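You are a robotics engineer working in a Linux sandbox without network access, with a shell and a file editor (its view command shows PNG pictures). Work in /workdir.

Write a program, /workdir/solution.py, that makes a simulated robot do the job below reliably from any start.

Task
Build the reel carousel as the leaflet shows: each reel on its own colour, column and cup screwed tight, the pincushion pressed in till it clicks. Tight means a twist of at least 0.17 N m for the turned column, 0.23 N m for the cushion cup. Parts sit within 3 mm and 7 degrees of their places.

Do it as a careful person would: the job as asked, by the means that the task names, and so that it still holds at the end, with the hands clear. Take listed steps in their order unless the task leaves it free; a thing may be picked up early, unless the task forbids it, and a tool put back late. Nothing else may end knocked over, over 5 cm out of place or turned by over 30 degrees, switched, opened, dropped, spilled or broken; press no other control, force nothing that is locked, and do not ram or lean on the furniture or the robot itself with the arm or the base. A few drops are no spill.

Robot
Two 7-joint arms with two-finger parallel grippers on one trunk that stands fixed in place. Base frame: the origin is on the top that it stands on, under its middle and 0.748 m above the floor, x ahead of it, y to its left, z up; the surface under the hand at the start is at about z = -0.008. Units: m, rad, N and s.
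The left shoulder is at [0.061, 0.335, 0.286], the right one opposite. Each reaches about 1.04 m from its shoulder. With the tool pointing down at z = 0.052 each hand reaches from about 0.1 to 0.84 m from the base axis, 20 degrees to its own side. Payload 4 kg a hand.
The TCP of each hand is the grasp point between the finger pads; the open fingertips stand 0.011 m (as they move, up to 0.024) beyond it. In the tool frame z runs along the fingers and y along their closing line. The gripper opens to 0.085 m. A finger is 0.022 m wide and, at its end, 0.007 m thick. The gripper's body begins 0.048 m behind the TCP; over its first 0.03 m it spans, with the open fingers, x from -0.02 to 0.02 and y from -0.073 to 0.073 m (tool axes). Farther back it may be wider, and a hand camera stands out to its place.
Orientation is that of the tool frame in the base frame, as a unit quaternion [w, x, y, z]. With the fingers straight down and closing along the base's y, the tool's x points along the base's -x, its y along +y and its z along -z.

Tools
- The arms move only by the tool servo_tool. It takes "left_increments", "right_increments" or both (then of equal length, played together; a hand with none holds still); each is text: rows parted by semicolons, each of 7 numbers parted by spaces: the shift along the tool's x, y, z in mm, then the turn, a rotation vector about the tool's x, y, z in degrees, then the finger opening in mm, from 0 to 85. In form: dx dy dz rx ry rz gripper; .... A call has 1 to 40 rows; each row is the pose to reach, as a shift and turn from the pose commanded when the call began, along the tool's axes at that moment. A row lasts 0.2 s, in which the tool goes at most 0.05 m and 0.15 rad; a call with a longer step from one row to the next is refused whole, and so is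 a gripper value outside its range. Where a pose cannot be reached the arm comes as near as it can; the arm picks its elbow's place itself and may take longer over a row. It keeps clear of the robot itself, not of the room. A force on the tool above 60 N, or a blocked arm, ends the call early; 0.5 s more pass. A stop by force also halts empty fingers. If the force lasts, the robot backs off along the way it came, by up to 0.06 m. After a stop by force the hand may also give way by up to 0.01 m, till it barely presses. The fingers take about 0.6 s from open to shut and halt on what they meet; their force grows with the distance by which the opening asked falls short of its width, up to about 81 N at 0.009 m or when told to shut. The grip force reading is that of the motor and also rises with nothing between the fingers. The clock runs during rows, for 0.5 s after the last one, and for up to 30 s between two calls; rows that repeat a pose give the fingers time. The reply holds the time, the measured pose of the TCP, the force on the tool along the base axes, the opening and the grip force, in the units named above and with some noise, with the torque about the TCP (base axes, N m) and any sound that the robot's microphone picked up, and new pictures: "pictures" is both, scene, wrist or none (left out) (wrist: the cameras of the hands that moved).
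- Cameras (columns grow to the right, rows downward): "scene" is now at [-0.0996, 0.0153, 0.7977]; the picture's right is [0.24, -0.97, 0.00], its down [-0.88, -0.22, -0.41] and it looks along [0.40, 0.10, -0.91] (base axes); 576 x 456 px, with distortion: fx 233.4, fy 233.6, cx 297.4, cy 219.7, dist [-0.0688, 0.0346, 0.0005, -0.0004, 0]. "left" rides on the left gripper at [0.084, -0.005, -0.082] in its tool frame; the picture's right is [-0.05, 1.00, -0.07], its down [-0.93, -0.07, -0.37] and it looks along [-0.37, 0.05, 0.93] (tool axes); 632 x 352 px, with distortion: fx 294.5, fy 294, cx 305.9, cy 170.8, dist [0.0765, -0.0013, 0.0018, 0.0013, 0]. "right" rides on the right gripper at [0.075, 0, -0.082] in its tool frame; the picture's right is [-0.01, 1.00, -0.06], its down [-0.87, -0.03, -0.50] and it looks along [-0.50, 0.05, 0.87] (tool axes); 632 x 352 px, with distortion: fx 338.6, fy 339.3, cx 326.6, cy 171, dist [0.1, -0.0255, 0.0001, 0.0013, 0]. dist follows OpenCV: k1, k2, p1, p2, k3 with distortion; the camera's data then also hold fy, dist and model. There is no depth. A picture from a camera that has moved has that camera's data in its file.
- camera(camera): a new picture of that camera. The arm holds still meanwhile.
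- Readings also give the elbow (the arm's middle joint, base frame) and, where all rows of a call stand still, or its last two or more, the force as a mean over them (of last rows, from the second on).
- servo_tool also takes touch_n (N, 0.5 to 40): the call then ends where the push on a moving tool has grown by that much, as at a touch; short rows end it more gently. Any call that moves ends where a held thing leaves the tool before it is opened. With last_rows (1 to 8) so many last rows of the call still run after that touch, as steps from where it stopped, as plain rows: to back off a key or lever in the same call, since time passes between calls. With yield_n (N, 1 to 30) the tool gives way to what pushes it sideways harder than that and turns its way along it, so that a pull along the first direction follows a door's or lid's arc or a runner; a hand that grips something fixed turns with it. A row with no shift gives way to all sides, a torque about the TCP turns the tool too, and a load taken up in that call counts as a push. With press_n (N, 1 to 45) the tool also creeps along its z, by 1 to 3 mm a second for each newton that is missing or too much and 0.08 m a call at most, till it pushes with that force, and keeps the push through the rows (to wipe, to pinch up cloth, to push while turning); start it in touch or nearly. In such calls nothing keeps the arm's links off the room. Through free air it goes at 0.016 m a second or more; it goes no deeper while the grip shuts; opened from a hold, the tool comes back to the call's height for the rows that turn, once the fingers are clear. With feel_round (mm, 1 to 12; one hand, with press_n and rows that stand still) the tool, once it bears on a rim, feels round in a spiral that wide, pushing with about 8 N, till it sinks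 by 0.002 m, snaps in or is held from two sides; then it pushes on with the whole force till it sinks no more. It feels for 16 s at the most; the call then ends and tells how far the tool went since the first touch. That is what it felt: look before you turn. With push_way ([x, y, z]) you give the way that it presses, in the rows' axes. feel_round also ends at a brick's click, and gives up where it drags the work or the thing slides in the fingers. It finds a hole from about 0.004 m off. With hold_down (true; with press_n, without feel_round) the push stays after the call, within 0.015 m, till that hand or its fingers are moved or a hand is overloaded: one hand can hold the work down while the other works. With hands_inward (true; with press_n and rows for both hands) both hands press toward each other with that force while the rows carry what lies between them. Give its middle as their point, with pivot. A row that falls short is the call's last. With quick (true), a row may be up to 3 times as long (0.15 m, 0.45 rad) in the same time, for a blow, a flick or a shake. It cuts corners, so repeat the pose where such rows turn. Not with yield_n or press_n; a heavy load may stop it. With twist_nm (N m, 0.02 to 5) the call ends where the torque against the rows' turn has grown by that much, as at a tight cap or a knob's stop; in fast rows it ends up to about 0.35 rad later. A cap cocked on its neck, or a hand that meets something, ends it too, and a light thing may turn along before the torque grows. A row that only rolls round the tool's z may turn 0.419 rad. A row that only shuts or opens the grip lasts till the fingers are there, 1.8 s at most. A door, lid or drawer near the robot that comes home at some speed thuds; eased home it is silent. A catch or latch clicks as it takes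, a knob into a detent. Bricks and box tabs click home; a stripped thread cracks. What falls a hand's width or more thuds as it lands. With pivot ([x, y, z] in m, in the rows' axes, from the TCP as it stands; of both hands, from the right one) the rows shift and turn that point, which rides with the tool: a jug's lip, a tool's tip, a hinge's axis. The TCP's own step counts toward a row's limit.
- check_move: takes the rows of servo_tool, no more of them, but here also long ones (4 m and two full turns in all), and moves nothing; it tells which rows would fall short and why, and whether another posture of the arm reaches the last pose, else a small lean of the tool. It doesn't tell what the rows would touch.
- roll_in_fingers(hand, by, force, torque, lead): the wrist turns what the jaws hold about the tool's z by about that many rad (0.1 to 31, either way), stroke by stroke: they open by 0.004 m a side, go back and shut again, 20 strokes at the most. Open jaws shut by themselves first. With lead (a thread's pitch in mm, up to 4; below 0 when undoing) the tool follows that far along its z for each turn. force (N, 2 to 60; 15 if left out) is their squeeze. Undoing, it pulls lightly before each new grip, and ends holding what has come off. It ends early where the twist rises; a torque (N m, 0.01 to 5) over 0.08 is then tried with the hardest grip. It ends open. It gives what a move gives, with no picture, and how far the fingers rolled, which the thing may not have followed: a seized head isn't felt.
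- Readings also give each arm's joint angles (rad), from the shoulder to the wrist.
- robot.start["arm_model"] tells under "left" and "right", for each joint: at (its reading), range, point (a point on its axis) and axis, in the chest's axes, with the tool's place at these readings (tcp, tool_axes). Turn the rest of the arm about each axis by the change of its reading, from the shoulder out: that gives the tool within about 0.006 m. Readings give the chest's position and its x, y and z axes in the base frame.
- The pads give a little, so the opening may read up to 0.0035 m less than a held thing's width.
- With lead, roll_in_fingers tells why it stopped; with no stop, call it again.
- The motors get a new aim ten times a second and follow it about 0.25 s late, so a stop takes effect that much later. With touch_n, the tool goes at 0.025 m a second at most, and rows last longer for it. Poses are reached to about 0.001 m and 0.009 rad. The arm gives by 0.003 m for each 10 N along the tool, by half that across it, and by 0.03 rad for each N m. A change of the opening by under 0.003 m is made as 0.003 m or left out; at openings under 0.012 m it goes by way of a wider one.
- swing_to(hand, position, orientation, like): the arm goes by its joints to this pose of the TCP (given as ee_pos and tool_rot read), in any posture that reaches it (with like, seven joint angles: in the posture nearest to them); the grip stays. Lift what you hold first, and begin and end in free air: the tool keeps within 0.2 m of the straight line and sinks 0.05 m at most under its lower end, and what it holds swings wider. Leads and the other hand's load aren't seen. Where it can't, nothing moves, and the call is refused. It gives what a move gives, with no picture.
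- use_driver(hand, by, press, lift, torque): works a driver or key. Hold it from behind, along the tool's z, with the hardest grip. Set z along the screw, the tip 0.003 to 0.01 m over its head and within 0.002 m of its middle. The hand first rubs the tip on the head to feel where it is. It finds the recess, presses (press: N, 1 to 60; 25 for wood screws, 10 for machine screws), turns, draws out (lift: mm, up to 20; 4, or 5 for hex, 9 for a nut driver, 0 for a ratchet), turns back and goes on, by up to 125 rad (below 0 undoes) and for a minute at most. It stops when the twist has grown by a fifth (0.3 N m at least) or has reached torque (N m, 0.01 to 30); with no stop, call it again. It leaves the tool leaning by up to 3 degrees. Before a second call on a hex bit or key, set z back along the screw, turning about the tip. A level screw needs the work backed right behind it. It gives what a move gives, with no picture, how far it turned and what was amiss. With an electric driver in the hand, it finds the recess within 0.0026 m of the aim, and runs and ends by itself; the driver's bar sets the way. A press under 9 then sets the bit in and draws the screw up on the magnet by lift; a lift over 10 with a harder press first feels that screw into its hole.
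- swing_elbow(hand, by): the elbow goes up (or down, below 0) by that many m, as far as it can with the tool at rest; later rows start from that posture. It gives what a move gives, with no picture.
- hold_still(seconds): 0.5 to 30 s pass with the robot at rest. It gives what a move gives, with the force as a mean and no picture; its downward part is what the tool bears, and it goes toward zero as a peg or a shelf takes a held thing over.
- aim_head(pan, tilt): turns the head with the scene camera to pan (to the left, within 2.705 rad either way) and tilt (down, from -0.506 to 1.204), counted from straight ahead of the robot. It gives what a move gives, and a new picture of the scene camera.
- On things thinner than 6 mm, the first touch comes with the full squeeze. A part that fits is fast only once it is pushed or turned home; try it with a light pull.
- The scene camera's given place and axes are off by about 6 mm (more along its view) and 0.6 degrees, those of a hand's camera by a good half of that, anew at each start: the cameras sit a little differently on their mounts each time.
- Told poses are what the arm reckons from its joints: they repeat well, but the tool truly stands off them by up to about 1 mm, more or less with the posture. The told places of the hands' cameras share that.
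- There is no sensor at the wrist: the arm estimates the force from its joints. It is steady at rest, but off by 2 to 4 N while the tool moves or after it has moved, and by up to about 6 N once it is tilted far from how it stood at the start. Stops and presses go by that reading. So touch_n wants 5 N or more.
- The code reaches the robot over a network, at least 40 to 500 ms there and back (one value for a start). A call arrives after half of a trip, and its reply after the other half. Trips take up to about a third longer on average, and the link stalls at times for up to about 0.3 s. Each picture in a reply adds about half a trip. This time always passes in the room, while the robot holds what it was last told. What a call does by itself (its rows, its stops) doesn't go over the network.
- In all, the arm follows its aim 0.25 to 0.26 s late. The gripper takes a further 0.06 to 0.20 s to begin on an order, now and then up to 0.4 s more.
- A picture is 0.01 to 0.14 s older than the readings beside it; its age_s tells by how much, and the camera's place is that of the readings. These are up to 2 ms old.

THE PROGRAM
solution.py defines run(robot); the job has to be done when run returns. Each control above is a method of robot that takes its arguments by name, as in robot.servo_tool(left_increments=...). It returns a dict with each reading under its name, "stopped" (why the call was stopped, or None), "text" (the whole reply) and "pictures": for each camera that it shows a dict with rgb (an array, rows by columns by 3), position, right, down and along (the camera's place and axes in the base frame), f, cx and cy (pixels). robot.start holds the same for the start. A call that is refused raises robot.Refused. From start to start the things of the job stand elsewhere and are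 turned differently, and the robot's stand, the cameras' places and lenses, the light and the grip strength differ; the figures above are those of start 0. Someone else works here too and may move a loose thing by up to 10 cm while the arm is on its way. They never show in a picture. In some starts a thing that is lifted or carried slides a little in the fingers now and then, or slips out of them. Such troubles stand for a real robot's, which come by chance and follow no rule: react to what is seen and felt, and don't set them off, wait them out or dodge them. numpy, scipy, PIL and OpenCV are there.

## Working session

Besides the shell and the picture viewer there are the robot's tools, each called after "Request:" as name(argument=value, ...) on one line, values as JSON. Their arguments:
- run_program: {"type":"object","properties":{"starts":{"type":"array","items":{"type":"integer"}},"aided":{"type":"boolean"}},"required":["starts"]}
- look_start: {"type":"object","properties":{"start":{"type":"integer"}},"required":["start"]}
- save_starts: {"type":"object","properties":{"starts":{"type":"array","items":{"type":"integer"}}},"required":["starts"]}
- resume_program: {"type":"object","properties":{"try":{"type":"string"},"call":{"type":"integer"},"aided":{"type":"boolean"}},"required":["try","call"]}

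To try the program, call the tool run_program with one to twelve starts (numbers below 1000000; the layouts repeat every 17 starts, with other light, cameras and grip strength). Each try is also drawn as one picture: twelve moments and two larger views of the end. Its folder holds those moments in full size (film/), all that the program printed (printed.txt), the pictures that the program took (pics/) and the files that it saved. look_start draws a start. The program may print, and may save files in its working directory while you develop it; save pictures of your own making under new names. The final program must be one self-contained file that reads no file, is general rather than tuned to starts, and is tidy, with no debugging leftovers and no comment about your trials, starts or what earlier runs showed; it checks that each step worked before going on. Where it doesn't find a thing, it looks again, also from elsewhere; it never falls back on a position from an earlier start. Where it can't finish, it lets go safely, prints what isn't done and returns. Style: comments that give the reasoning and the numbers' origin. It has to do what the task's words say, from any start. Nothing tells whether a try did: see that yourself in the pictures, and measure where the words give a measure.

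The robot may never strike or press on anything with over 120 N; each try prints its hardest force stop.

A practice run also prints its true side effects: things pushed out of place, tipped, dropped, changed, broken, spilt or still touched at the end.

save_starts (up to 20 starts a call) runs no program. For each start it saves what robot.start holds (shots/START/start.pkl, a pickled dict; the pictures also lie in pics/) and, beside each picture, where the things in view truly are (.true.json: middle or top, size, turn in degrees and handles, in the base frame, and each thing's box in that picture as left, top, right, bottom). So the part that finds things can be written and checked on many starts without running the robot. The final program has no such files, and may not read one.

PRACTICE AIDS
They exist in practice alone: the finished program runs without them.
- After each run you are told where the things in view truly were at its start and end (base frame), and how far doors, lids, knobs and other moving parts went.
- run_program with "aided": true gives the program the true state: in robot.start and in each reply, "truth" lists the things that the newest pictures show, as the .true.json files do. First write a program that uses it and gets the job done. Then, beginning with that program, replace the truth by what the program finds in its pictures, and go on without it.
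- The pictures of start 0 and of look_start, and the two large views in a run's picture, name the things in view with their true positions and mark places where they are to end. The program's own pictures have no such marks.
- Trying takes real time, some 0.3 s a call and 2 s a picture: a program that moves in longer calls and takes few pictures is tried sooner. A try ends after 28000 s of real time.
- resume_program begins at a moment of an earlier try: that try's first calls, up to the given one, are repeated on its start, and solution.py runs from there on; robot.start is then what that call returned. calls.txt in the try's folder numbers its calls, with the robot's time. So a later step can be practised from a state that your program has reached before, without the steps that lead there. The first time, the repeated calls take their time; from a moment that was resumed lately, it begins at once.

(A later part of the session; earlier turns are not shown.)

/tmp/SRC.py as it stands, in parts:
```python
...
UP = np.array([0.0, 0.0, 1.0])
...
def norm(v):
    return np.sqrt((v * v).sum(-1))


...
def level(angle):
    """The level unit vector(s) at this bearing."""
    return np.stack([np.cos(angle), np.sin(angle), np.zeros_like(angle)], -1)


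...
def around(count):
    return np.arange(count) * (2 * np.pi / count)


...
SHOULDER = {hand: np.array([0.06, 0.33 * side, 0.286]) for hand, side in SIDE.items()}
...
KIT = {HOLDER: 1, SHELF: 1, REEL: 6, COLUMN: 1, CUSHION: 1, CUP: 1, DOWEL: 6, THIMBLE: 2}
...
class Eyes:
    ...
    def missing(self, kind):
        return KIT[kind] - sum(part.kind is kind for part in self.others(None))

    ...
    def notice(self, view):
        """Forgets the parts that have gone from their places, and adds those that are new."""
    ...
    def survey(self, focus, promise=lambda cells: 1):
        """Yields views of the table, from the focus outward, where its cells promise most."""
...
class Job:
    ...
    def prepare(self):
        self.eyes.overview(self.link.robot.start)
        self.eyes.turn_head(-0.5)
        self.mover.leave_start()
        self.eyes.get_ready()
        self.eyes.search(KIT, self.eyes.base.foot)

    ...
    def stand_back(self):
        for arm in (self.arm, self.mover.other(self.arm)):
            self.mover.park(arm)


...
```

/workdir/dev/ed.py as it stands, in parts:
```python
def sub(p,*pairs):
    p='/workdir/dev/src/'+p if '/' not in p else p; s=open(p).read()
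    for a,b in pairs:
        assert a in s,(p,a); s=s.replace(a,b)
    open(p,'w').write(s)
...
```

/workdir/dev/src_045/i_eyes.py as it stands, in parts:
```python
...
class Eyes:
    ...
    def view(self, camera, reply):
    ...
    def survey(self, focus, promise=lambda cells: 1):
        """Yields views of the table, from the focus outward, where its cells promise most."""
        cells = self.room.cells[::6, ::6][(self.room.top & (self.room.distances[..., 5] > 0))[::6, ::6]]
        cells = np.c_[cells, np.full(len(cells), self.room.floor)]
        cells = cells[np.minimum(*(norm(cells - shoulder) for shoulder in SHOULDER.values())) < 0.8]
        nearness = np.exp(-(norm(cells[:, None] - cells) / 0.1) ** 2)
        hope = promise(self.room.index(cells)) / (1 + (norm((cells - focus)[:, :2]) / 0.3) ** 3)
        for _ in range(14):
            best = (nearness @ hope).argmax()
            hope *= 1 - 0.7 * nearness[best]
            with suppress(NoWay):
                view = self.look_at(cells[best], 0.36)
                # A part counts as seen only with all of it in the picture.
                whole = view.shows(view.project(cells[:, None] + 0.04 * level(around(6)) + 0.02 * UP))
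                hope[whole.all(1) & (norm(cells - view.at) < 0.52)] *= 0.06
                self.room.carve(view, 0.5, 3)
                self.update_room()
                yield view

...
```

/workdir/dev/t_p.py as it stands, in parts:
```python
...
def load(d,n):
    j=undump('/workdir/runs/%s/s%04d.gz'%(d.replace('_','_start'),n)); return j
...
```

```bash
cd /workdir && sed -n 1,206p dev/src/i_eyes.py; echo ......; sed -n 264,365p dev/src/i_eyes.py
```

```text
# ---------------------------------------------------------------- keeping track

# In the order in which they are told apart: what is found is left out of the next search.
KIT = {HOLDER: 1, SHELF: 1, REEL: 6, COLUMN: 1, CUSHION: 1, CUP: 1, DOWEL: 6, THIMBLE: 2}
ANY_HEIGHT = np.diag([0.01, 0.01, 0.01, 0, 0, 0.1])[[0, 1, 2, 5]]


class Eyes:
    """Takes the pictures and keeps the list of parts true to them."""

    def __init__(self, link, room, mover, parts):
        self.link, self.room, self.mover, self.parts = link, room, mover, parts
        self.tints, self.stations, self.fallen = {}, [UP], set()
        self.base, self.discs, self.arm = None, None, None
        for middle in (np.zeros(3), *SHOULDER.values()):
            room.explain(middle, 0.06)

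    def view(self, camera, reply):
        arm = self.mover.arms.get(camera)
        view = View(reply["pictures"][camera], arm.correction if arm else np.zeros(6))
        view.cover_balls(np.vstack([MAST] + [stand_balls(camera) if other is arm else other.balls()
                                             for other in self.mover.arms.values()]))
        if arm:
            view.cover_fingers(arm.at, arm.axes, min(arm.width, WIDE_OPEN), 1.5 * MM)
            self.stations.append(view.at)
            self.arm = arm
        view.find_table(self.tints.get(camera))
        self.tints.setdefault(camera, view.table_tint)
        return view

    def picture(self, arm):
        return self.view(arm.hand, self.link.call("camera", camera=arm.hand))

    def overview(self, reply):
        view = self.view("scene", reply)
        self.room.carve(view, 2.0, 2)
        self.room.find_walls()
        self.room.rebuild()
        return view

    def turn_head(self, pan):
        return self.overview(self.link.call("aim_head", pan=pan, tilt=1.1))

    def look_at(self, target, distance, arm=None, wish=None, apart=0.4):
        """A view of the target: steep but not plumb, easily reached and from a new side, or as wished.

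        A wish is the hand's roll and lean, and how far off the picture's middle the target is.
        A side is new if the last views were taken from at least the angle apart away.
        """
        options = []
        screens = cylinders_of(part for part in self.parts if norm((part.foot - target)[:2]) > 0.02)
        for arm in [each for each in self.mover.arms.values() if arm in (None, each) and not each.dazzled]:
            own, now = bearing(target - SHOULDER[arm.hand]), arm.pose
            rolled = wrap(now.heading - bearing(now.wrist - SHOULDER[arm.hand]))
            for roll, lean in product(np.arange(-2.5, 2.6, 0.5), np.arange(-1.05, 0.8, 0.35)):
                axes = Pose(target, own + roll, lean).axes
                for side, farther in product((0, -0.4, 0.4), (1, 1.25, 1.6)):
                    ray = axes @ arm.lens_axes @ unit(np.array([side, -0.1, 1]))
                    eye = target - farther * distance * ray
                    pose = Pose(eye - axes @ arm.lens_at, own + roll, lean)
                    if wish:
                        cost = np.abs(np.subtract((roll, lean, side), wish)) @ [1, 4, 1]
                    else:
                        cost = (4 * (1 + ray[2]) + abs(side) + 0.5 * abs(lean) + 0.15 * abs(roll - rolled)
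                                + 2 * norm(pose.at - now.at) + 3 * bool(arm.load)
                                + 2.5 * apart * (norm(eye - self.stations[-4:]) < apart * distance).sum())
                    if ray[2] < -0.5 and pose.at[2] > self.room.floor + 0.12:
                        blind = ray[2] < -0.96 or hidden(target[None], eye, screens)[0]
                        options.append((cost + 3 * farther + 4 * blind, arm, pose, eye))
        gauges = {arm: self.mover.gauge(arm, WIDE_OPEN, arm.load) for arm in self.mover.arms.values()}
        body = np.vstack([MAST, *map(stand_balls, SIDE)])
        barred = []
        for _, arm, pose, eye in sorted(options, key=lambda option: option[0]):
            if len(barred) > 5 or any(norm(eye - other) < 0.08 for other in barred):
                continue
            if gauges[arm](pose).min() > 0.02 and gap(rod(eye, target, 0.01, 14)[:-1], body) > 0:
                if not arm.load:
                    arm.opening = WIDE_OPEN
                try:
                    self.mover.travel(arm, pose)
                    return self.picture(arm)
                except NoWay:
                    barred.append(eye)
        raise NoWay("no camera can get a look at the place")

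    def places(self, view, reach=0.56):
        """A fine grid over the stretch of table that the view shows well."""
        places = disc_of(min(reach, 0.9), 3 * MM) + [*view.at[:2], self.room.floor]
        rays = view.at - places
        places = places[(norm(rays) < np.minimum(reach, 1.8 * rays[:, 2]))
                        & self.room.top[self.room.index(places)]]
        return places[view.shows(view.project(places[:, None] + 0.01 * UP))[:, 0]]

    def spot_base(self):
        """The base as the head sees it, or a hand if the robot hides it from the head."""
        ahead = self.link.robot.start["head pan, tilt"][0]
        for view in chain(map(self.turn_head, (ahead, ahead - 0.6, ahead + 0.6)),
                          self.survey(0.5 * level(ahead), lambda cells: ~self.room.free[0][cells])):
            places = self.places(view, 1.3)
            # The kit's size varies by some 8 %.
            found = [result for size in np.arange(0.91, 1.11, 0.03) * MM
                     for result in detect(view, BASE, size, places)]
            base, match, _ = best_of(found + [(None, 0, 0)])
            if match > 0.5:
                return base
        raise NotFound("the base is not to be seen")

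    def go_round(self, arm, base):
        """Up to five very different views of the base, each with the base fitted to it alone."""
        sightings = []
        for distance, roll, lean, side in [(0.27, 2, 0, 0.4), (0.26, 1, -0.7, -0.4), (0.36, 0, 0.35, 0.4),
                                           (0.26, -1, -0.7, 0.4), (0.27, -2, 0, -0.4)]:
            with suppress(NoWay):
                view = self.look_at(base.middle, distance, arm, (roll, lean, side))
                guesses = [base.moved((base.middle - view.at) * k) for k in np.arange(-0.09, 0.1, 0.015)]
                guess = best_of(slide(view, guess, disc_of(0.03, 0.002)) for guess in guesses)[0]
                seen = fit(view, fit(view, guess, ANY_HEIGHT), ANY_HEIGHT)
                if Outline(view, seen).match() > 0.5:
                    sightings.append((view, seen))
        return sightings

    def get_ready(self):
        """Finds the base, calibrates both hands' cameras and takes stock of the parts."""
        self.parts[:] = [self.spot_base()]
        self.update_room()
        sightings = [self.go_round(arm, self.parts[0]) for arm in self.mover.arms.values()]
        if max(map(len, sightings)) < 4:
            raise Trouble("the hands' cameras don't see enough of the base")
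        base, corrections = calibrate(sightings)
        views = [view for view, _ in sum(sightings, [])]
        if min(Outline(view, base).match() for view in views) < 0.6:
            raise Trouble("the views of the base don't agree")
        for arm, correction in zip(self.mover.arms.values(), corrections):
            arm.correction = correction
        self.base, self.parts[:], self.room.floor = base, [base], base.foot[2]
        colours = np.nanmedian([disc_colours(view, base) for view in views], 0)
        self.discs = name_colours(colours, list(THREADS))
        for view in reversed(views):
            self.notice(view)

    def update_room(self):
        for row in cylinders_of(self.parts):
            self.room.explain(row[:3], max(row[6], row[7] * norm(row[3:5])))
        self.room.rebuild()

    def others(self, part):
        loads = [arm.load.carried(arm.at, arm.axes) for arm in self.mover.arms.values() if arm.load]
        return [other for other in self.parts if other is not part] + loads

    def missing(self, kind):
        return KIT[kind] - sum(part.kind is kind for part in self.others(None))

    def loose(self, *kinds):
        return [part for part in self.parts if part.kind in kinds and not part.seated]

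    def forget(self, part):
        """The holder and the dowels in it are found, and doubted, as one."""
        group = self.loose(HOLDER) + [dowel for dowel in self.loose(DOWEL) if dowel.plumb]
        gone = group if part in group else [part]
        self.parts[:] = [other for other in self.parts if other not in gone]

    def notice(self, view):
        """Forgets the parts that have gone from their places, and adds those that are new."""
        for holder in self.loose(HOLDER):
            if norm(holder.middle - view.at) < 0.5 and bareness(view, holder).max() > 0.6:
                self.forget(holder)
        for part in self.loose(*KIT):
            screens = self.others(part)
            if norm(part.middle - view.at) > 0.5 or Outline(view, part, screens).share < 0.7:
                continue
            match = slide(view, part, disc_of(0.004, 0.001), screens)[1]
            if match < 0.22:
                self.forget(part)
            elif part.kind is REEL and match > 0.5:
                part.thread.extend(thread_colours(view, part, screens))
        wanted = [kind for kind in KIT if self.missing(kind) > 0]
        places = self.places(view) if wanted else None
        for kind in wanted:
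            if kind is not DOWEL or DOWEL in self.fallen:
                self.admit(view, detect(view, kind, self.base.size, places, self.others(None),
                                        kind in self.fallen))
        self.room.carve(view, 0.5, 3)
        self.update_room()

    def admit(self, view, found):
        for part, match, score in sorted(found, key=lambda result: -result[1] ** 2 * result[2]):
            # A thimble mirrors the table, so its outline is the faintest.
            sure = match * score > (0.33 if part.kind in (THIMBLE, COLUMN, HOLDER) else 0.42)
            if sure and stands_apart(part, self.parts) and self.missing(part.kind) > 0:
                part.glimpsed = part.kind in self.fallen
                self.add(view, part)

    def add(self, view, part):
        if part.kind is REEL:
            part.thread = list(thread_colours(view, part, self.parts))
        if part.kind is SHELF:
            part.become(turn_to_pegs(view, part, self.parts))
        part.seated = False
        part.doubtful = part.tilt > 0.01 and not (part.kind in (DOWEL, REEL) and abs(part.axis[2]) < 0.01)
        self.parts.append(part)
        if part.kind is HOLDER:
            # The dowels that are not elsewhere are in the slots that show them best.
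            self.forget(part)
            dowels = sorted(dowels_in(part), key=lambda dowel: -Outline(view, dowel, [part]).match())
            self.parts += [part] + dowels[:self.missing(DOWEL)]

......
        self.add(views[0], part)

    def rummage(self, kind, focus, seats):
        """Looks for a fallen part, also on and against the others, where it may lie anyhow.

        Its height is not known there, so two views have to agree on it.
        """
        wanted, sightings = self.missing(kind), []
        for _ in range(3):
            view = self.look_at(focus, 0.28)
            # The fallen part itself may cover much of the base.
            with suppress(Trouble):
                self.sight_base(view)
            self.notice(view)
            if self.missing(kind) < wanted:
                return
            anchors = []
            for point in np.vstack([part.balls()[:, :3] for part in self.parts]):
                point[2] = max(point[2], self.room.floor + 0.015) + kind.radius * MM / 2
                if (norm((point - focus)[:2]) < 0.16 and view.shows(view.project(point[None]))[0]
                        and all(norm((point - other) * [1, 1, 1.5]) > 0.055 for other in anchors)):
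                    anchors.append(point)
            guesses = guess_poses(view, kind, self.base.size, anchors, self.parts)
            slots = [dowel for holder in self.loose(HOLDER) for dowel in dowels_in(holder) if kind is DOWEL]
            guesses += [slide(view, seat, spread(disc_of(0.002, MM), UP, range(16)), self.parts)[0]
                        for seat in seats + slots]
            sightings.append((view, guesses))
            results = [triangulate([first, second], guesses, self.parts, self.room.floor)
                       for (first, guesses), (second, _) in permutations(sightings, 2)
                       if view in (first, second)]
            part, match = best_of([(None, 0)] + results)
            if match > 0.44:
                self.add(view, come_to_rest(part, self.parts, self.room.floor))
                return

    def shift_base(self, seen):
        """What sits on the base goes along with it."""
        for part in self.parts:
            if part.seated:
                part.become(part.held(self.base.foot, self.base.axes).carried(seen.foot, seen.axes))
        self.base.become(seen)

    def sight_base(self, view):
        """Measures the base anew, if enough of it shows."""
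        screens = self.others(self.base)
        if Outline(view, self.base, screens).share > 0.15:
            seen = settle(view, self.base, 0.008, np.arange(-0.12, 0.13, 0.04), screens)
            if Outline(view, seen, screens).match() < 0.55:
                self.find_base()
                raise Trouble("the base was not where it had been")
            self.shift_base(seen)

    def find_base(self):
        """Finds the base after it may have been moved or turned far."""
        base, before, screens = self.base, copy(self.base), [part for part in self.parts if part.seated]
        for _ in range(3):
            view, results = self.look_at(base.middle, 0.34, self.arm), []
            for turn in unknown_turns(base):
                self.shift_base(before.turned(turn))
                results.append(slide(view, base, disc_of(0.11, 0.0025), screens))
            self.shift_base(best_of(results)[0])
            self.shift_base(settle(view, base, 0.004, [-0.04, 0, 0.04], screens))
            if Outline(view, base, screens).match() < 0.5:
                self.shift_base(before)
            elif Outline(view, base).share > 0.7:
                self.update_room()
                # Its outline is the same after each sixth of a turn; the colours tell which.
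                apart = unlikeness(disc_colours(view, base, self.others(base)), self.discs)
                sixth = np.argmin([np.nansum(np.sqrt(np.roll(apart, -k, 0).diagonal())) for k in range(6)])
                return self.shift_base(base.turned(around(6)[sixth]))
        raise Trouble("the base is not to be seen")

    def sight_seated(self, view, part, seat):
        """The part as it shows on or over its seat; None if it isn't there."""
        screens = self.others(part)
        if part.kind is SHELF:
            seat = turn_to_pegs(view, seat, screens)
        shifts = spread(disc_of(0.002, MM), UP, range(-2, 30))
        seen, match = slide(view, seat, shifts, screens, 0.12 * (shifts[:, 2] > 2.5 * MM))
        # The slim parts show less well, but they are checked by touch too.
        if match < (0.35 if part.kind in (COLUMN, DOWEL, THIMBLE) else 0.48):
            return None
        return fit(view, seen, ANY_HEIGHT * [[0.02], [0.02], [0.05], [1]], screens)

    def sight_load(self, view, arm):
        """Measures how the held part sits in the fingers.

        The jaws centre it, so it can only have slid along the pads, and most likely downward.
        """
        part, ahead = arm.load.carried(arm.at, arm.axes), level(arm.pose.heading)
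        if Outline(view, part, self.parts).share > 0.3:
            shifts = disc_of(0.012, 0.0007, [ahead, UP])
            doubts = (np.minimum(50 * norm(shifts), 0.12) + 20 * abs(shifts @ ahead)
                      + np.maximum(40 * shifts[:, 2], -4 * shifts[:, 2]))
            part = slide(view, part, shifts, self.parts, doubts)[0]
        freedom = np.array([[*ahead * 0.1 * MM, 0, 0, 0], [0, 0, 0, *part.axis * 0.05]])
        part = fit(view, part, freedom, self.parts)
        arm.load.become(part.held(arm.at, arm.axes))
        if part.kind is REEL:
            arm.load.thread.extend(thread_colours(view, part, self.parts))
```

```bash
cd /workdir && cat dev/src/k_job.py
```

```text
# ---------------------------------------------------------------- the job

# In the leaflet's order: the height of each part's foot over the table when it is home, and
# how far above that it first meets its stud, hole or peg (mm); the push that takes it home.
Joint = namedtuple("Joint", "height way push")
JOINTS = {COLUMN: Joint(22, 12, 8), DOWEL: Joint(5, 17, 12), REEL: Joint(22, 48, 6),
          SHELF: Joint(117, 30, 6), CUP: Joint(137, 10, 8), CUSHION: Joint(157, 8, 10),
          THIMBLE: Joint(124.5, 15, 6)}
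PITCH = 1.25 * MM
TIGHT = {COLUMN: 0.17, CUP: 0.23}
# A picture that shows too little can leave a fit without data; that too calls for a new look.
SETBACKS = Trouble, ValueError, IndexError, cv2.error


class Job:
    def __init__(self, robot):
        self.link, self.room, self.parts = Link(robot), Room(), []
        self.mover = Mover(self.link, self.room, self.parts)
        self.eyes = Eyes(self.link, self.room, self.mover, self.parts)
        self.planner = Planner(self.room, self.mover, self.parts)
        self.arm, self.aim, self.last_seen, self.misses = self.mover.arms["left"], None, {}, 0

    def seated(self, kind):
        return [part for part in self.parts if part.kind is kind and part.seated]

    def seats(self, kind):
        base, height = self.eyes.base, JOINTS[kind].height
        # The leaflet has the shelf's pegs in line with the red and the white disc.
        axes = base.axes @ turn_z(bearing(HOLES[self.eyes.discs.index("red")]))
        if kind in (DOWEL, REEL):
            feet = base.world(HOLES + height * UP)
        elif kind is THIMBLE:
            feet = [self.seated(SHELF)[0].point(x, 0, height - JOINTS[SHELF].height) for x in PEGS]
        else:
            feet = [base.point(0, 0, height)]
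        seats = [Part(kind, foot, axes, base.size) for foot in feet]
        for seat in seats:
            seat.seated = True
        return seats

    def free_seats(self, kind):
        """The seats that are still empty, by their numbers."""
        return {k: seat for k, seat in enumerate(self.seats(kind))
                if all(norm((seat.foot - other.foot)[:2]) > 0.02 for other in self.seated(kind))}

    def seat_for(self, part):
        free = self.free_seats(part.kind)
        if part.seated or not part.thread:
            return min(self.seats(part.kind) if part.seated else free.values(),
                       key=lambda seat: min(norm((seat.foot - part.foot)[:2]), 0.02))
        reels = [part] + [reel for reel in self.eyes.loose(REEL) if reel is not part and reel.thread]
        name = name_colours([np.median(reel.thread, 0) for reel in reels],
                            [self.eyes.discs[k] for k in free])[0]
        return free[self.eyes.discs.index(name)]

    def press(self, force, rows=6, **options):
        """Pushes straight down with this force."""
        return self.arm.rows([np.zeros(6)] * rows, press_n=force,
                             push_way=(-UP @ self.arm.axes).tolist(), **options)

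    def release(self, part):
        """Opens the fingers and takes the push off: the arm gives by about 0.5 mm for each N."""
        self.arm.grip(opening_for(part), max(self.arm.reading("force")[2] - 2, 0) * 0.5 * MM)

    def holds(self, part):
        """Whether the jaws have halted on about its width; a fallen part may be held anywhere."""
        if self.arm.reading("grip_force") < 25:
            # The squeeze is off, so the width says nothing until the fingers have settled.
            self.link.call("hold_still", seconds=1)
        short = part.kind.grip[0] * part.size - self.arm.width
        return -5 * MM < short < (12 if part.doubtful else 6) * MM and self.arm.width > 3 * MM

    def check_grip(self, part=None):
        part = part or self.arm.load
        if not self.holds(part):
            raise Trouble(f"the fingers don't hold the {part.kind.name}")

    def lose(self, part):
        self.parts.remove(part)
        self.eyes.fallen.add(part.kind)

    def find(self, kind):
        """The next loose part of this kind; one that has fallen is taken first."""
        eyes = self.eyes
        focus = self.last_seen.pop(kind, eyes.base.middle)
        if eyes.missing(kind) and kind in eyes.fallen:
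            eyes.rummage(kind, focus, list(self.free_seats(kind).values()))
        if not eyes.search([kind], focus):
            eyes.fallen.add(kind)
        if not eyes.loose(kind):
            raise NotFound(f"no {kind.name} is to be seen")
        part = min(eyes.loose(kind), key=lambda part: norm(part.foot - eyes.base.foot) + part.upright)
        self.last_seen[kind] = part.middle
        if part.glimpsed:
            eyes.examine(part)
        return part

    def arrive(self, pose, part):
        """Brings the hand to a pose, and gives its view from there or the other hand's of the part."""
        view = self.eyes.look_at(part.middle, 0.32) if self.arm.dazzled else None
        self.mover.travel(self.arm, pose)
        return view or self.eyes.picture(self.arm)

    def pick(self, kind):
        part = self.find(kind)
        seat = self.seat_for(part)
        off = seat.local(part.foot)
        if part.upright and not part.doubtful and norm(off[:2]) < 3 and off[2] < JOINTS[kind].way + 1:
            # It has fallen right onto its seat.
            part.seated = True
            return
        arm, pose = self.arm, self.aim = self.planner.grasp(part, seat)
        arm.opening, rise = opening_for(part), headroom(part) * UP
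        self.eyes.confirm(self.arrive(pose.shifted(rise), part), part)
        turn = 0 if part.plumb else wrap(2 * (bearing(part.axis) - pose.heading)) / 2
        pose = grasp_on(part, pose.heading + turn, pose.lean)
        if norm(pose.at - self.aim.at) > 8 * MM or abs(turn) > 0.2:
            raise Trouble(f"the {kind.name} has moved")
        arm.straight(pose.shifted(rise * 0.7))
        if arm.straight(pose, 5 * MM, touch_n=8):
            if arm.at[2] > pose.at[2] + 4 * MM:
                self.lose(part)
                raise Trouble(f"the fingers met something on their way to the {kind.name}")
            pose = pose.shifted((arm.at[2] - pose.at[2] + 2 * MM) * UP)
        if norm(arm.at - pose.at) > 0.7 * MM:
            arm.straight(pose)
        arm.grip(0)
        arm.load, self.misses = part.held(arm.at, arm.axes), 0
        arm.load.foot[1] = 0
        self.parts.remove(part)
        self.check_grip()
        arm.straight(arm.pose.shifted(rise), 12 * MM)
        self.check_grip()

    def carry(self, pose):
        """Brings the load to a pose, and measures it and the base from there."""
        view = self.arrive(pose, self.eyes.base)
        self.check_grip()
        if not self.arm.dazzled:
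            self.eyes.sight_load(view, self.arm)
        self.eyes.sight_base(view)

    def let_go(self):
        part = self.arm.load.carried(self.arm.at, self.arm.axes)
        self.release(part)
        self.arm.load = None
        self.last_seen[part.kind] = part.middle
        if part.plumb:
            part.axes = turn_z(part.yaw)
            self.parts.append(part)
        return part

    def rise_from(self, part):
        self.arm.straight(self.arm.pose.shifted(headroom(part) * UP), 15 * MM, rest=1)

    def put_down(self, pose, spot):
        """Puts the load on the table, to be gripped anew by either hand."""
        arm = self.arm
        self.carry(pose.shifted(0.03 * UP))
        pose = placing(arm.load, spot, pose.heading)
        arm.straight(pose.shifted(9 * MM * UP), 10 * MM)
        arm.straight(pose.shifted(-6 * MM * UP), 1.5 * MM, touch_n=5)
        self.check_grip()
        part = self.let_go()
        part.foot[2], part.glimpsed, part.doubtful = self.room.floor, part.doubtful, False
        self.eyes.fallen.add(part.kind)
        self.rise_from(part)

    def aside(self, part):
        """Once the shelf is on, a reel has to pass under it sideways, with 3 mm to spare."""
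        under = part.kind is REEL and bool(self.seated(SHELF))
        return 0.025 * under * unit((part.foot - self.eyes.base.foot) * [1, 1, 0])

    def deliver(self):
        arm, kind = self.arm, self.arm.load.kind
        pose, seat = self.planner.delivery(arm, self.seat_for(arm.load))
        self.aim, way = pose, JOINTS[kind].way * seat.size
        if not seat.seated:
            return self.put_down(pose, seat)
        aside = self.aside(seat)
        self.carry(pose.shifted((way + 0.016) * UP + aside))
        seat = self.seat_for(arm.load)
        pose = placing(arm.load, seat, pose.heading)
        if norm((pose.at - self.aim.at)[:2]) > 8 * MM:
            raise Trouble(f"the {kind.name} is not over its seat")
        for height in (9 * MM, 4 * MM):
            arm.straight(pose.shifted((way + height) * UP + aside), 8 * MM)
            self.check_grip()
        if aside.any():
            for share in (0.7, 0):
                arm.straight(pose.shifted((way + 2 * MM) * UP + share * aside), 3 * MM, touch_n=5)
        arm.straight(pose.shifted(-2 * MM * UP), 2 * MM, touch_n=5)
        self.check_grip()
        # Feeling round at a peg would unscrew the column: 4 N across a peg is all it takes.
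        if arm.at[2] - pose.at[2] > way - 3 * MM and kind is not THIMBLE:
            self.press(8, 3, feel_round=4 + 4 * self.misses)
            self.check_grip()
        self.press(JOINTS[kind].push)
        self.check_grip()
        # The cup's thread begins right at its mouth, so it alone need not have sunk yet.
        if kind is not CUP and arm.at[2] - pose.at[2] > way - 2 * MM:
            self.misses += 1
            arm.load.doubtful = self.misses > 1
            raise Trouble(f"the {kind.name} did not go in")
        if kind in TIGHT:
            arm.roll(self.planner.stroke(arm, seat)[1], PITCH)
        part = self.let_go()
        part.seated, part.felt = True, norm(part.foot - seat.foot) < 2.5 * MM
        return self.rise_from(part)

    def tighten(self, kind):
        """Tells whether the thread bears its twist with some to spare, four times running.

        The torque reading is noisy, so one stop proves nothing. The push keeps the loose base
        from turning along; the pads would slide at about half of their squeeze.
        """
        for _ in range(4):
            self.press(min(0.35 * float(self.arm.reading("grip_force")), 22), 5)
            if not self.arm.roll(0.2, PITCH, 0.04, twist_nm=TIGHT[kind] + 0.08):
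                return False
        return True

    def screw(self, part):
        """Turns the part down in strokes of the wrist until it is tight."""
        seat = self.seat_for(part)
        arm = self.arm = max(self.mover.arms.values(),
                             key=lambda arm: self.planner.stroke(arm, seat)[1] * (1 + (arm is self.arm)))
        first, length = self.planner.stroke(arm, seat)
        if length < 0.8:
            raise Trouble(f"there is no room to turn the {part.kind.name}")
        self.aim, arm.opening = grasp_on(part, first, 0.0), opening_for(part)
        self.mover.travel(arm, self.aim.shifted(headroom(part) * UP))
        if arm.straight(self.aim, 5 * MM, touch_n=8):
            raise Trouble(f"the fingers met something on their way to the {part.kind.name}")
        snug = False
        # A thread has under eight turns, and noise ends about every other stroke early.
        for _ in range(int(24 * 2 * np.pi / length)):
            arm.straight(grasp_on(part, first, 0.0))
            arm.grip(0)
            self.check_grip(part)
            # A stop counts from the twist at a call's start, so each stroke has a fresh grip.
            if snug:
                part.tight, snug = self.tighten(part.kind), False
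            else:
                self.press(10, 4)
                snug = arm.roll(length, PITCH, 0.3, twist_nm=0.2)
            self.release(part)
            if part.tight:
                print(f"The {part.kind.name} is tight.")
                return self.rise_from(part)
            turned = wrap(first - length / 2 - arm.pose.heading) + length / 2
            part.foot[2] = max(seat.foot[2], part.foot[2] - PITCH * turned / (2 * np.pi))
            arm.roll(-turned)
        raise Trouble(f"the {part.kind.name} does not get tight")

    def push_home(self, part):
        """Presses on the part's top with the shut fingertips, which cannot slide as the pads do."""
        cost, arm, pose = cheapest(self.planner.push(arm, part) for arm in self.mover.arms.values())
        if cost == np.inf:
            raise Trouble(f"there is no room to press the {part.kind.name}")
        self.arm, self.aim, arm.opening = arm, pose, 0.0
        self.mover.travel(arm, pose.shifted(0.03 * UP))
        arm.grip(0)
        if not arm.straight(pose.shifted(-8 * MM * UP), 3 * MM, touch_n=6):
            self.lose(part)
            raise Trouble(f"the fingertips don't meet the {part.kind.name}")
        # A push fit takes up to 36 N, and the force reading may be 6 N off. A thimble sits loose.
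        if part.kind is not THIMBLE:
            self.press(20, 4)
            self.press(43, 8)
        part.foot[2] = arm.at[2] + fingertip(0) * arm.axes[2, 2] - part.kind.height * part.size
        arm.straight(arm.pose.shifted(0.03 * UP), 10 * MM)
        arm.opening = opening_for(part)
        arm.straight(pose.shifted(0.03 * UP), rest=2)

    def inspect(self, part, nearest=0.22):
        """Looks at a part on its seat, and forgets it if it isn't there. Returns the seat."""
        for distance in (0.3 if self.arm.dazzled else None, nearest, nearest):
            view = self.eyes.look_at(part.middle, distance) if distance else self.eyes.picture(self.arm)
            self.eyes.sight_base(view)
            seat = self.seat_for(part)
            ray = view.at - seat.middle
            # From within 14 degrees of plumb, a bare disc with its hole has the outline of a reel.
            if part.kind is REEL and unit(ray)[2] > 0.97:
                continue
            if norm(ray) < 0.4 and Outline(view, seat, self.eyes.others(part)).share > 0.4:
                seen = self.eyes.sight_seated(view, part, seat)
                if seen:
                    part.foot, part.axes = np.r_[seat.foot[:2], seen.foot[2]], seen.axes
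                    return seat
        self.lose(part)
        raise Trouble(f"the {part.kind.name} is not on its seat")

    def finish(self, part):
        """Makes fast a part that has been set on its seat, and checks it."""
        kind, seat = part.kind, self.inspect(part)
        # Heights are seen to about 2.5 mm and felt to about 1.5 mm, unless the pads have slid.
        home = part.felt and part.foot[2] < seat.foot[2] + 4 * MM
        if kind in TIGHT:
            if not part.tight:
                self.screw(part)
            self.eyes.find_base()
            for each in self.seated(SHELF) + [part]:
                seat = self.inspect(each)
        elif kind is CUSHION or kind in (DOWEL, THIMBLE) and not home:
            self.push_home(part)
        silent = kind is CUSHION and not self.link.clicks
        if silent:
            self.push_home(part)
        askew = kind is SHELF and abs(wrap(2 * (part.yaw - seat.yaw))) / 2 > np.radians(4)
        # Under the push, a pincushion that has clicked stands about 1 mm below its height.
        if askew or part.foot[2] > seat.foot[2] + (1 if silent else 5) * MM:
            if kind not in TIGHT:
                part.seated, part.doubtful = False, True
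            raise Trouble(f"the {kind.name} does not sit right")
        if kind is CUSHION:
            print("The pincushion has clicked." if self.link.clicks else
                  "The pincushion is right down, but no click was heard.")
        part.foot, part.checked = seat.foot, True

    def recover(self):
        """Notes what has failed or been lost, and takes the hand up out of the work."""
        arm = self.arm
        if self.aim:
            self.planner.failures.append((arm, self.aim))
        if arm.load and not self.holds(arm.load):
            self.eyes.fallen.add(arm.load.kind)
            self.last_seen[arm.load.kind] = np.r_[arm.at[:2], self.room.floor + 0.04]
            arm.grip(max(opening_for(arm.load), arm.width + 8 * MM))
            arm.load = None
        if not arm.load and arm.width > arm.opening + 2 * MM:
            arm.grip(arm.width + 8 * MM)
        if self.aim and norm((arm.at - self.aim.at)[:2]) < 0.03:
            if arm.load and self.aside(arm.load).any():
                aside = self.aside(arm.load.carried(arm.at, arm.axes))
                arm.straight(arm.pose.shifted(aside + 3 * MM * UP), 3 * MM)
            arm.straight(arm.pose.shifted(max(self.aim.at[2] + 0.07 - arm.at[2], 0) * UP), 12 * MM)

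    def step(self, kind):
        self.aim = None
        unchecked = [part for part in self.seated(kind) if not part.checked]
        if not self.eyes.base:
            self.prepare()
        elif unchecked:
            self.finish(unchecked[0])
        elif self.arm.load:
            self.deliver()
        else:
            self.pick(kind)

    def count(self, kind):
        return sum(part.checked for part in self.seated(kind))

    def install(self, kind):
        """Gets one more part of this kind home."""
        done, troubles, self.link.clicks = self.count(kind), 0, 0
        for _ in range(50):
            try:
                self.step(kind)
            except SETBACKS as trouble:
                troubles += 4 if isinstance(trouble, NotFound) else 1
                with suppress(Trouble):
                    self.recover()
                if troubles > 12:
                    raise
                print(f"Trying again: {trouble}.")
            if self.count(kind) > done:
                return
        raise Trouble(f"no grip on the {kind.name} will do for its seat")

    def prepare(self):
        self.eyes.overview(self.link.robot.start)
        self.eyes.turn_head(-0.5)
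        self.mover.leave_start()
        self.eyes.get_ready()
        self.eyes.search(KIT, self.eyes.base.foot)

    def assemble(self):
        for kind in JOINTS:
            while self.count(kind) < KIT[kind]:
                self.install(kind)

    def review(self):
        """Looks again at the parts that sit loose: later work, or someone else, may have upset one."""
        for part in self.seated(THIMBLE) + self.seated(REEL) + self.seated(DOWEL):
            if part.kind is not DOWEL or stands_apart(part, self.seated(REEL)):
                self.arm = self.eyes.arm
                # With the camera this far off, the fingers pass well over the pincushion.
                with suppress(*SETBACKS):
                    part.foot = self.inspect(part, 0.36 - (part.middle[2] - self.room.floor)).foot

    def build(self):
        self.assemble()
        self.review()
        self.assemble()

    def empty_hands(self):
        """Puts what is still held on a free spot of the table, or failing that, straight down."""
        arm = self.arm
        if arm.load:
            arm.load.doubtful = True
            with suppress(*SETBACKS):
                self.deliver()
        if arm.load:
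            arm.straight(arm.pose.shifted((self.room.floor - arm.at[2]) * UP), 5 * MM, touch_n=5)
            self.rise_from(self.let_go())

    def stand_back(self):
        for arm in (self.arm, self.mover.other(self.arm)):
            self.mover.park(arm)


def run(robot):
    job = Job(robot)
    for stage in (job.build, job.empty_hands, job.stand_back):
        try:
            stage()
        except SETBACKS as trouble:
            print(f"Giving up: {trouble}.")
    undone = [f"{KIT[kind] - job.count(kind)} x {kind.name}"
              for kind in JOINTS if job.count(kind) < KIT[kind]]
    print("Not fitted: " + ", ".join(undone) if undone else "The carousel is built.")
```

```bash
cd /workdir && cat dev/ed.py dev/mk.sh; cat dev/t_k.py | head -40; cat dev/src/g_room.py; cat dev/x13.py
```

```text
def sub(p,*pairs):
    p='/workdir/dev/src/'+p if '/' not in p else p; s=open(p).read()
    for a,b in pairs:
        assert a in s,(p,a); s=s.replace(a,b)
    open(p,'w').write(s)
def between(p,a,b,new):
    p='/workdir/dev/src/'+p if '/' not in p else p; s=open(p).read()
    i=s.index(a); j=s.index(b,i+1) if b else len(s)
    open(p,'w').write(s[:i]+new+s[j:])
#!/bin/bash
# mk.sh [state.gz|-] [experiment.py]
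cd /workdir; cat dev/src/*.py dev/tail.py > solution.py
if [ -n "$1" ] && [ "$1" != - ]; then echo "STATE='$(base64 -w0 $1)'" >> solution.py; else echo "STATE=None" >> solution.py; fi
[ -n "$2" ] && cat $2 >> solution.py
python3 -c "import solution"
# kinematic dry run: t_k.py layouts seed(0=no perturbation)
from lib import *
import re
Part.doubtful=False; Eyes.arm=None
def state(L):
    d=sorted(glob.glob('/workdir/runs/0[12]?_start%d'%L))
    for d in d[::-1]:
        m=os.path.exists(d+'/log.txt') and re.search(r'== pick #(\d+) \S+ column',open(d+'/log.txt').read())
        if m: return undump(d+'/s%04d.gz'%int(m[1]))
import os
def setpose(j,arm,p):
    R=j.link.readings; h=arm.hand
    R[h+'_ee_pos']=p.at; R[h+'_tool_rot']=np.roll(Rotation.from_matrix(p.axes).as_quat(),1); R[h+'_elbow']=posture(h,p)[0]; R[h+'_width']=arm.opening
def dry(L,seed,v=False):
    j=state(L); T0=time.time()
    if not j: return
    for a in j.mover.arms.values(): a.bumps=[]; a.dazzled=False
    j.mover.dice=np.random.default_rng(0); rng=np.random.default_rng(seed); notes=[]; rows=[0]
    def play(arm,poses,rest=0,**k): setpose(j,arm,poses[-1]); rows[0]+=len(poses)
    Arm.play=play
    def route(s,arm,goal,g,f=Mover.route0):
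        t=time.time(); r=f(s,arm,goal,g); t=time.time()-t
        if t>1 or min(g(p)[3] for p in r)<0.004: notes.append('slow%.0fs/%s'%(t,[(k,int(x*1000)) for k,x in enumerate(np.min([g(p) for p in r],0)) if x<.015]))
        return r
    Mover.route=route
    for a in j.mover.arms.values(): setpose(j,a,j.mover.rest_pose(a))
    for kind in JOINTS:
        moved=False
        for part in j.eyes.loose(kind):
            if seed and not (kind is DOWEL and moved):
                grp=j.eyes.loose(HOLDER,DOWEL) if kind is DOWEL else [part]; moved=True
                for _ in range(50):
                    d=level(rng.random()*7)*0.1*rng.random()**.5; T=turn_z(rng.normal()*(0.2 if kind is DOWEL else 2)); c=grp[0].middle
                    new=[p.carried(c+d-T@c,T) for p in grp]; B=new[0].balls()
                    if min(cylinder_gap(B,cylinders_of(p for p in j.parts if p not in grp)),j.room.thing_gap(B),j.room.wall_gap(B),gap(B,np.vstack([MAST,*map(stand_balls,SIDE)])))>0.02 and j.room.top[j.room.index(B)].all():
                        for p,q in zip(grp,new): p.become(q)
                        break
            part.doubtful=not part.plumb
            try:
                for k in range(4):
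# ---------------------------------------------------------------- the room

class Room:
    """Walls, and whatever stands on the table without being a known part of the kit.

    A sight line that ends on bare table is empty, so each picture carves free space out of
    a stack of level grids.
    """

    CELL = 0.005
    LOW = np.array([-0.25, -1.3])
    SHAPE = (250, 540)
    # Floors of the layers; the last value is above the leaflets, the tallest things here.
    LEVELS = np.array([0, 0.02, 0.04, 0.065, 0.09, 0.12, 0.16, 0.2, 0.25, 0.3])
    CARVED = 7

    def __init__(self):
        self.cells = np.float32(self.LOW + self.CELL * np.moveaxis(np.indices(self.SHAPE), 0, -1))
        self.free = np.zeros((len(self.LEVELS) - 1,) + self.SHAPE, bool)
        self.unexplained = np.ones(self.SHAPE, np.uint8)
        self.floor = -0.005
        self.walls, self.top, self.distances = [], None, None

    def carve(self, view, reach, erode):
        table = cv2.erode(view.table, np.ones((erode, erode), np.uint8))
        box = self.index(view.at[:2] + np.array([[-reach, -reach], [reach, reach]]))
        window = slice(*box[0]), slice(*box[1])
        cells = self.cells[window]
        for free, height in zip(self.free, self.LEVELS[:self.CARVED]):
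            points = np.dstack([cells, np.full(cells.shape[:2], self.floor + height, np.float32)])
            free[window] |= view.sample(table, view.project(points)) > 0

    def index(self, points):
        index = np.int32((points[..., :2] - self.LOW) / self.CELL + 0.5)
        return tuple(np.moveaxis(np.clip(index, 0, np.subtract(self.SHAPE, 1)), -1, 0))

    def find_walls(self):
        """The table's front edge gives its axes; walls stand along its other edges."""
        seen = ndimage.binary_opening(self.free[0], np.ones((7, 7)))
        labels = ndimage.label(seen)[0]
        large = np.bincount(labels.ravel()) * self.CELL**2 > 0.008
        points = self.cells[seen & large[labels]]
        hull = cv2.approxPolyDP(cv2.convexHull(points), 0.008, True)[:, 0]
        edges = np.roll(hull, -1, 0) - hull
        middles = hull + edges / 2
        at_front = (middles[:, 0] < 0.25) & (middles[:, 0] > self.LOW[0] + 0.02)
        edge = edges[(np.abs(edges[:, 1]) * at_front).argmax()]
        along = unit(edge) * np.sign(edge[1])
        back = np.array([along[1], -along[0]])
        self.walls = [(way, (points @ way).max()) for way in (along, -along, back)]
        self.top = self.cells @ back > (points @ back).min()
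        for way, limit in self.walls:
            self.top &= self.cells @ way < limit

    def widen(self, points):
        """A wall's shadow makes it seem nearer than it is; a part that lies there sets that right."""
        self.walls = [(way, max(limit, (points[:, :2] @ way).max())) for way, limit in self.walls]

    def explain(self, middle, radius):
        """Notes that a known thing, and its shadow, hides the table here."""
        row, column = self.index(middle)
        cv2.circle(self.unexplained, (int(column), int(row)), int((radius + 0.016) / self.CELL), 0, -1)

    def rebuild(self):
        """Works out the distance to foreign things in each layer."""
        taken = ndimage.binary_opening(self.top & ~self.free[0] & self.unexplained, np.ones((4, 4)))
        # What hides the table right up to the back is a leaflet; it rises by 1.4 in 1.
        bare = ndimage.binary_opening(self.top & ~taken, np.ones((4, 4)))
        hidden = np.cumsum(bare[::-1], 0)[::-1] == 0
        ramp = 1.5 * self.CELL * np.cumsum(hidden & self.top, 0)
        # Its upper corners, like the windmill's sails, stand out beyond the footprint.
        ramp = np.maximum(ramp, ndimage.maximum_filter1d(ramp, 15, 1) - 0.06)
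        things = taken & ~hidden
        apart = cv2.distanceTransform(np.uint8(~things), cv2.DIST_L2, 3) * self.CELL
        self.distances = []
        for layer, (free, height) in enumerate(zip(self.free, self.LEVELS)):
            full = ramp > height
            if layer < self.CARVED:
                full |= apart <= min(height, 0.04)
            outside, inside = (cv2.distanceTransform(np.uint8(cells), cv2.DIST_L2, 5)
                               for cells in (free | ~full, full & ~free))
            self.distances.append(outside - inside)
        self.distances = np.stack(self.distances, -1) * self.CELL

    def wall_gap(self, balls):
        return min((limit - balls[:, :2] @ way - balls[:, 3]).min() for way, limit in self.walls)

    def thing_gap(self, balls):
        above = balls[:, 2:3] - self.floor - self.LEVELS[1:]
        return (corner_gap(self.distances[self.index(balls)], above) - balls[:, 3:]).min()


def experiment(j):
    j.prepare(); log('missing',{k.name:j.eyes.missing(k) for k in KIT if j.eyes.missing(k)},j.room.walls); j.stand_back()
```

```bash
cd /workdir && ls shots | wc -l; python3 - <<'E'
import json,glob,numpy as np,collections
S={'l':np.array([.061,.335,.286]),'r':np.array([.061,-.335,.286])}
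f=glob.glob('shots/0/pics/*.true.json')
print(f, open(f[0]).read()[:600])
E
```

```text
140
['shots/0/pics/000_scene.true.json', 'shots/0/pics/000_right.true.json', 'shots/0/pics/000_left.true.json'] {"time_s": 0.0, "things": [{"name": "carousel base", "centre": [0.384, 0.059, 0.01], "size": [0.195, 0.195, 0.036], "yaw": -83.0, "tilt": 0, "foot_top_z": [-0.008, 0.027], "box": [294, 171, 343, 215]}, {"name": "red cotton reel", "centre": [0.265, -0.079, 0.014], "size": [0.034, 0.034, 0.044], "yaw": 67.0, "tilt": 0, "foot_top_z": [-0.008, 0.036], "box": [343, 220, 354, 233]}, {"name": "reel dowel", "centre": [0.206, 0.407, 0.032], "size": [0.008, 0.008, 0.068], "yaw": -113.0, "tilt": 0, "foot_top_z": [-0.002, 0.066], "box": [213, 204, 220, 212]}, {"name": "blue cotton reel", "centre": [0.174,
```

```bash
cd /workdir && python3 - <<'E'
import json,glob,numpy as np,collections
S=np.array([[.061,.335,.286],[.061,-.335,.286]])
res=collections.defaultdict(list)
for d in glob.glob('shots/*'):
    n=int(d.split('/')[1]); T=json.load(open(d+'/pics/000_scene.true.json'))['things']
    b=[t for t in T if t['name']=='carousel base']
    for t in T:
        if any(k in t['name'] for k in ('reel','column','cup','shelf','thimble','pincushion','base')):
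            c=np.array(t['centre']); res[n%17].append((np.linalg.norm(S-c,axis=1).min(), np.linalg.norm(c-np.array(b[0]['centre'])) if b else 0,t['name'],n))
for L in sorted(res):
    a=max(res[L]); b=max(res[L],key=lambda r:r[1]); print(L,'%.2f %s %d'%(a[0],a[2],a[3]),'| %.2f %s %d'%(b[1],b[2],b[3]))
E
cat runs/045_start1000/printed.txt
```

```text
0 0.54 turned column 204 | 0.49 turned column 102
1 0.65 thimble shelf 205 | 0.46 thimble shelf 137
2 0.53 red pincushion 155 | 0.48 turned column 19
3 0.57 thimble shelf 207 | 0.45 reel dowel 3
4 0.54 steel thimble 208 | 0.43 cushion cup 174
5 0.53 thimble shelf 209 | 0.43 turned column 158
6 0.52 steel thimble 210 | 0.39 reel dowel 176
7 0.63 white cotton reel 211 | 0.48 white cotton reel 194
8 0.57 red cotton reel 212 | 0.47 thimble shelf 212
9 0.59 cushion cup 213 | 0.48 red pincushion 26
10 0.60 purple cotton reel 129 | 0.54 turned column 197
11 0.66 white cotton reel 215 | 0.42 cushion cup 181
12 0.50 cushion cup 216 | 0.38 reel dowel 199
13 0.55 carousel base 217 | 0.42 white cotton reel 132
14 0.82 thimble shelf 184 | 0.55 thimble shelf 184
15 0.57 thimble shelf 219 | 0.42 black cotton reel 219
16 0.62 cushion cup 169 | 0.42 red pincushion 169
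The column is tight.
Trying again: no shelf is to be seen.
Trying again: no shelf is to be seen.
The cup is tight.
The pincushion has clicked.
Trying again: the thimble is not where it was.
The carousel is built.
```

```bash
cd /workdir/dev && cat > e1.py <<'E'
from ed import *
sub('i_eyes.py',
("""        cells = cells[np.minimum(*(norm(cells - shoulder) for shoulder in SHOULDER.values())) < 0.8]
""","""        # With its fingers leaning down to the table, a hand gets this far of its 1.04 m.
        cells = cells[np.minimum(*(norm(cells - shoulder) for shoulder in SHOULDER.values())) < 0.93]
"""),
("for _ in range(14):\n            best","for _ in range(28):\n            best"),
("cells[:, None] + 0.04 * level(around(6)) + 0.02 * UP","cells[:, None] + 0.06 * level(around(6)) + 0.02 * UP"),
("(norm(cells - view.at) < 0.52)] *= 0.06","(norm(cells - view.at) < 0.5)] *= 0.06"))
E
python3 e1.py; head -12 lib.py; time python3 t_cov.py
```

```text
import glob,pickle,sys,time
from PIL import Image
exec(compile(''.join(open(f).read() for f in sorted(glob.glob('/workdir/dev/src/*.py'))),'/tmp/SRC.py','exec'))
open('/tmp/SRC.py','w').write(''.join(open(f).read() for f in sorted(glob.glob('/workdir/dev/src/*.py'))))
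np.set_printoptions(precision=2,suppress=True,linewidth=200)
KN={'carousel base':BASE,'reel dowel':DOWEL,'cotton reel':REEL,'thimble shelf':SHELF,'steel thimble':THIMBLE,'turned column':COLUMN,'cushion cup':CUP,'pincushion':CUSHION,'dowel holder':HOLDER}
class FL:
    def __init__(s,r): s.readings=r
def mkview(f,tints=None,corr=np.zeros(6)):
    p=pickle.load(open(f,'rb')); cam=p['cam']; v=View(p,corr); v.p=p; v.file=f; v.cam=cam
    for h in SIDE:
        a=Arm(FL(p['state']),h)
235 14 7:55/26 14:89/47 21:94/67 end 26:95/70
234 13 7:67/24 14:85/48 21:94/74 end 27:95/80
237 16 7:61/26 14:88/53 21:94/72 end 23:94/74
222 1 7:52/22 14:73/42 21:92/56 end 27:93/69
226 5 7:61/19 14:81/42 21:92/64 end 26:94/73
228 7 7:62/29 14:89/52 21:95/67 end 27:97/79
real	0m34.420s
user	0m49.824s
sys	0m0.456s
```

```bash
cd /workdir && cat > dev/x14.py <<'E'
def experiment(j):
    j.prepare(); print('missing',{k.name:j.eyes.missing(k) for k in KIT if j.eyes.missing(k)})
    before=[(p,p.foot.copy()) for p in j.parts]; n=0
    for v in j.eyes.survey(j.eyes.base.foot): j.eyes.notice(v); n+=1
    print('views',n,'missing',{k.name:j.eyes.missing(k) for k in KIT if j.eyes.missing(k)},'changed',[p.kind.name for p,f in before if p not in j.parts],'bumps',[len(a.bumps) for a in j.mover.arms.values()])
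    j.stand_back()
E
dev/mk.sh - dev/x14.py; df -h /workdir | tail -1
```

```text
/dev/vda        252G  7.8G   74G  10% /
```

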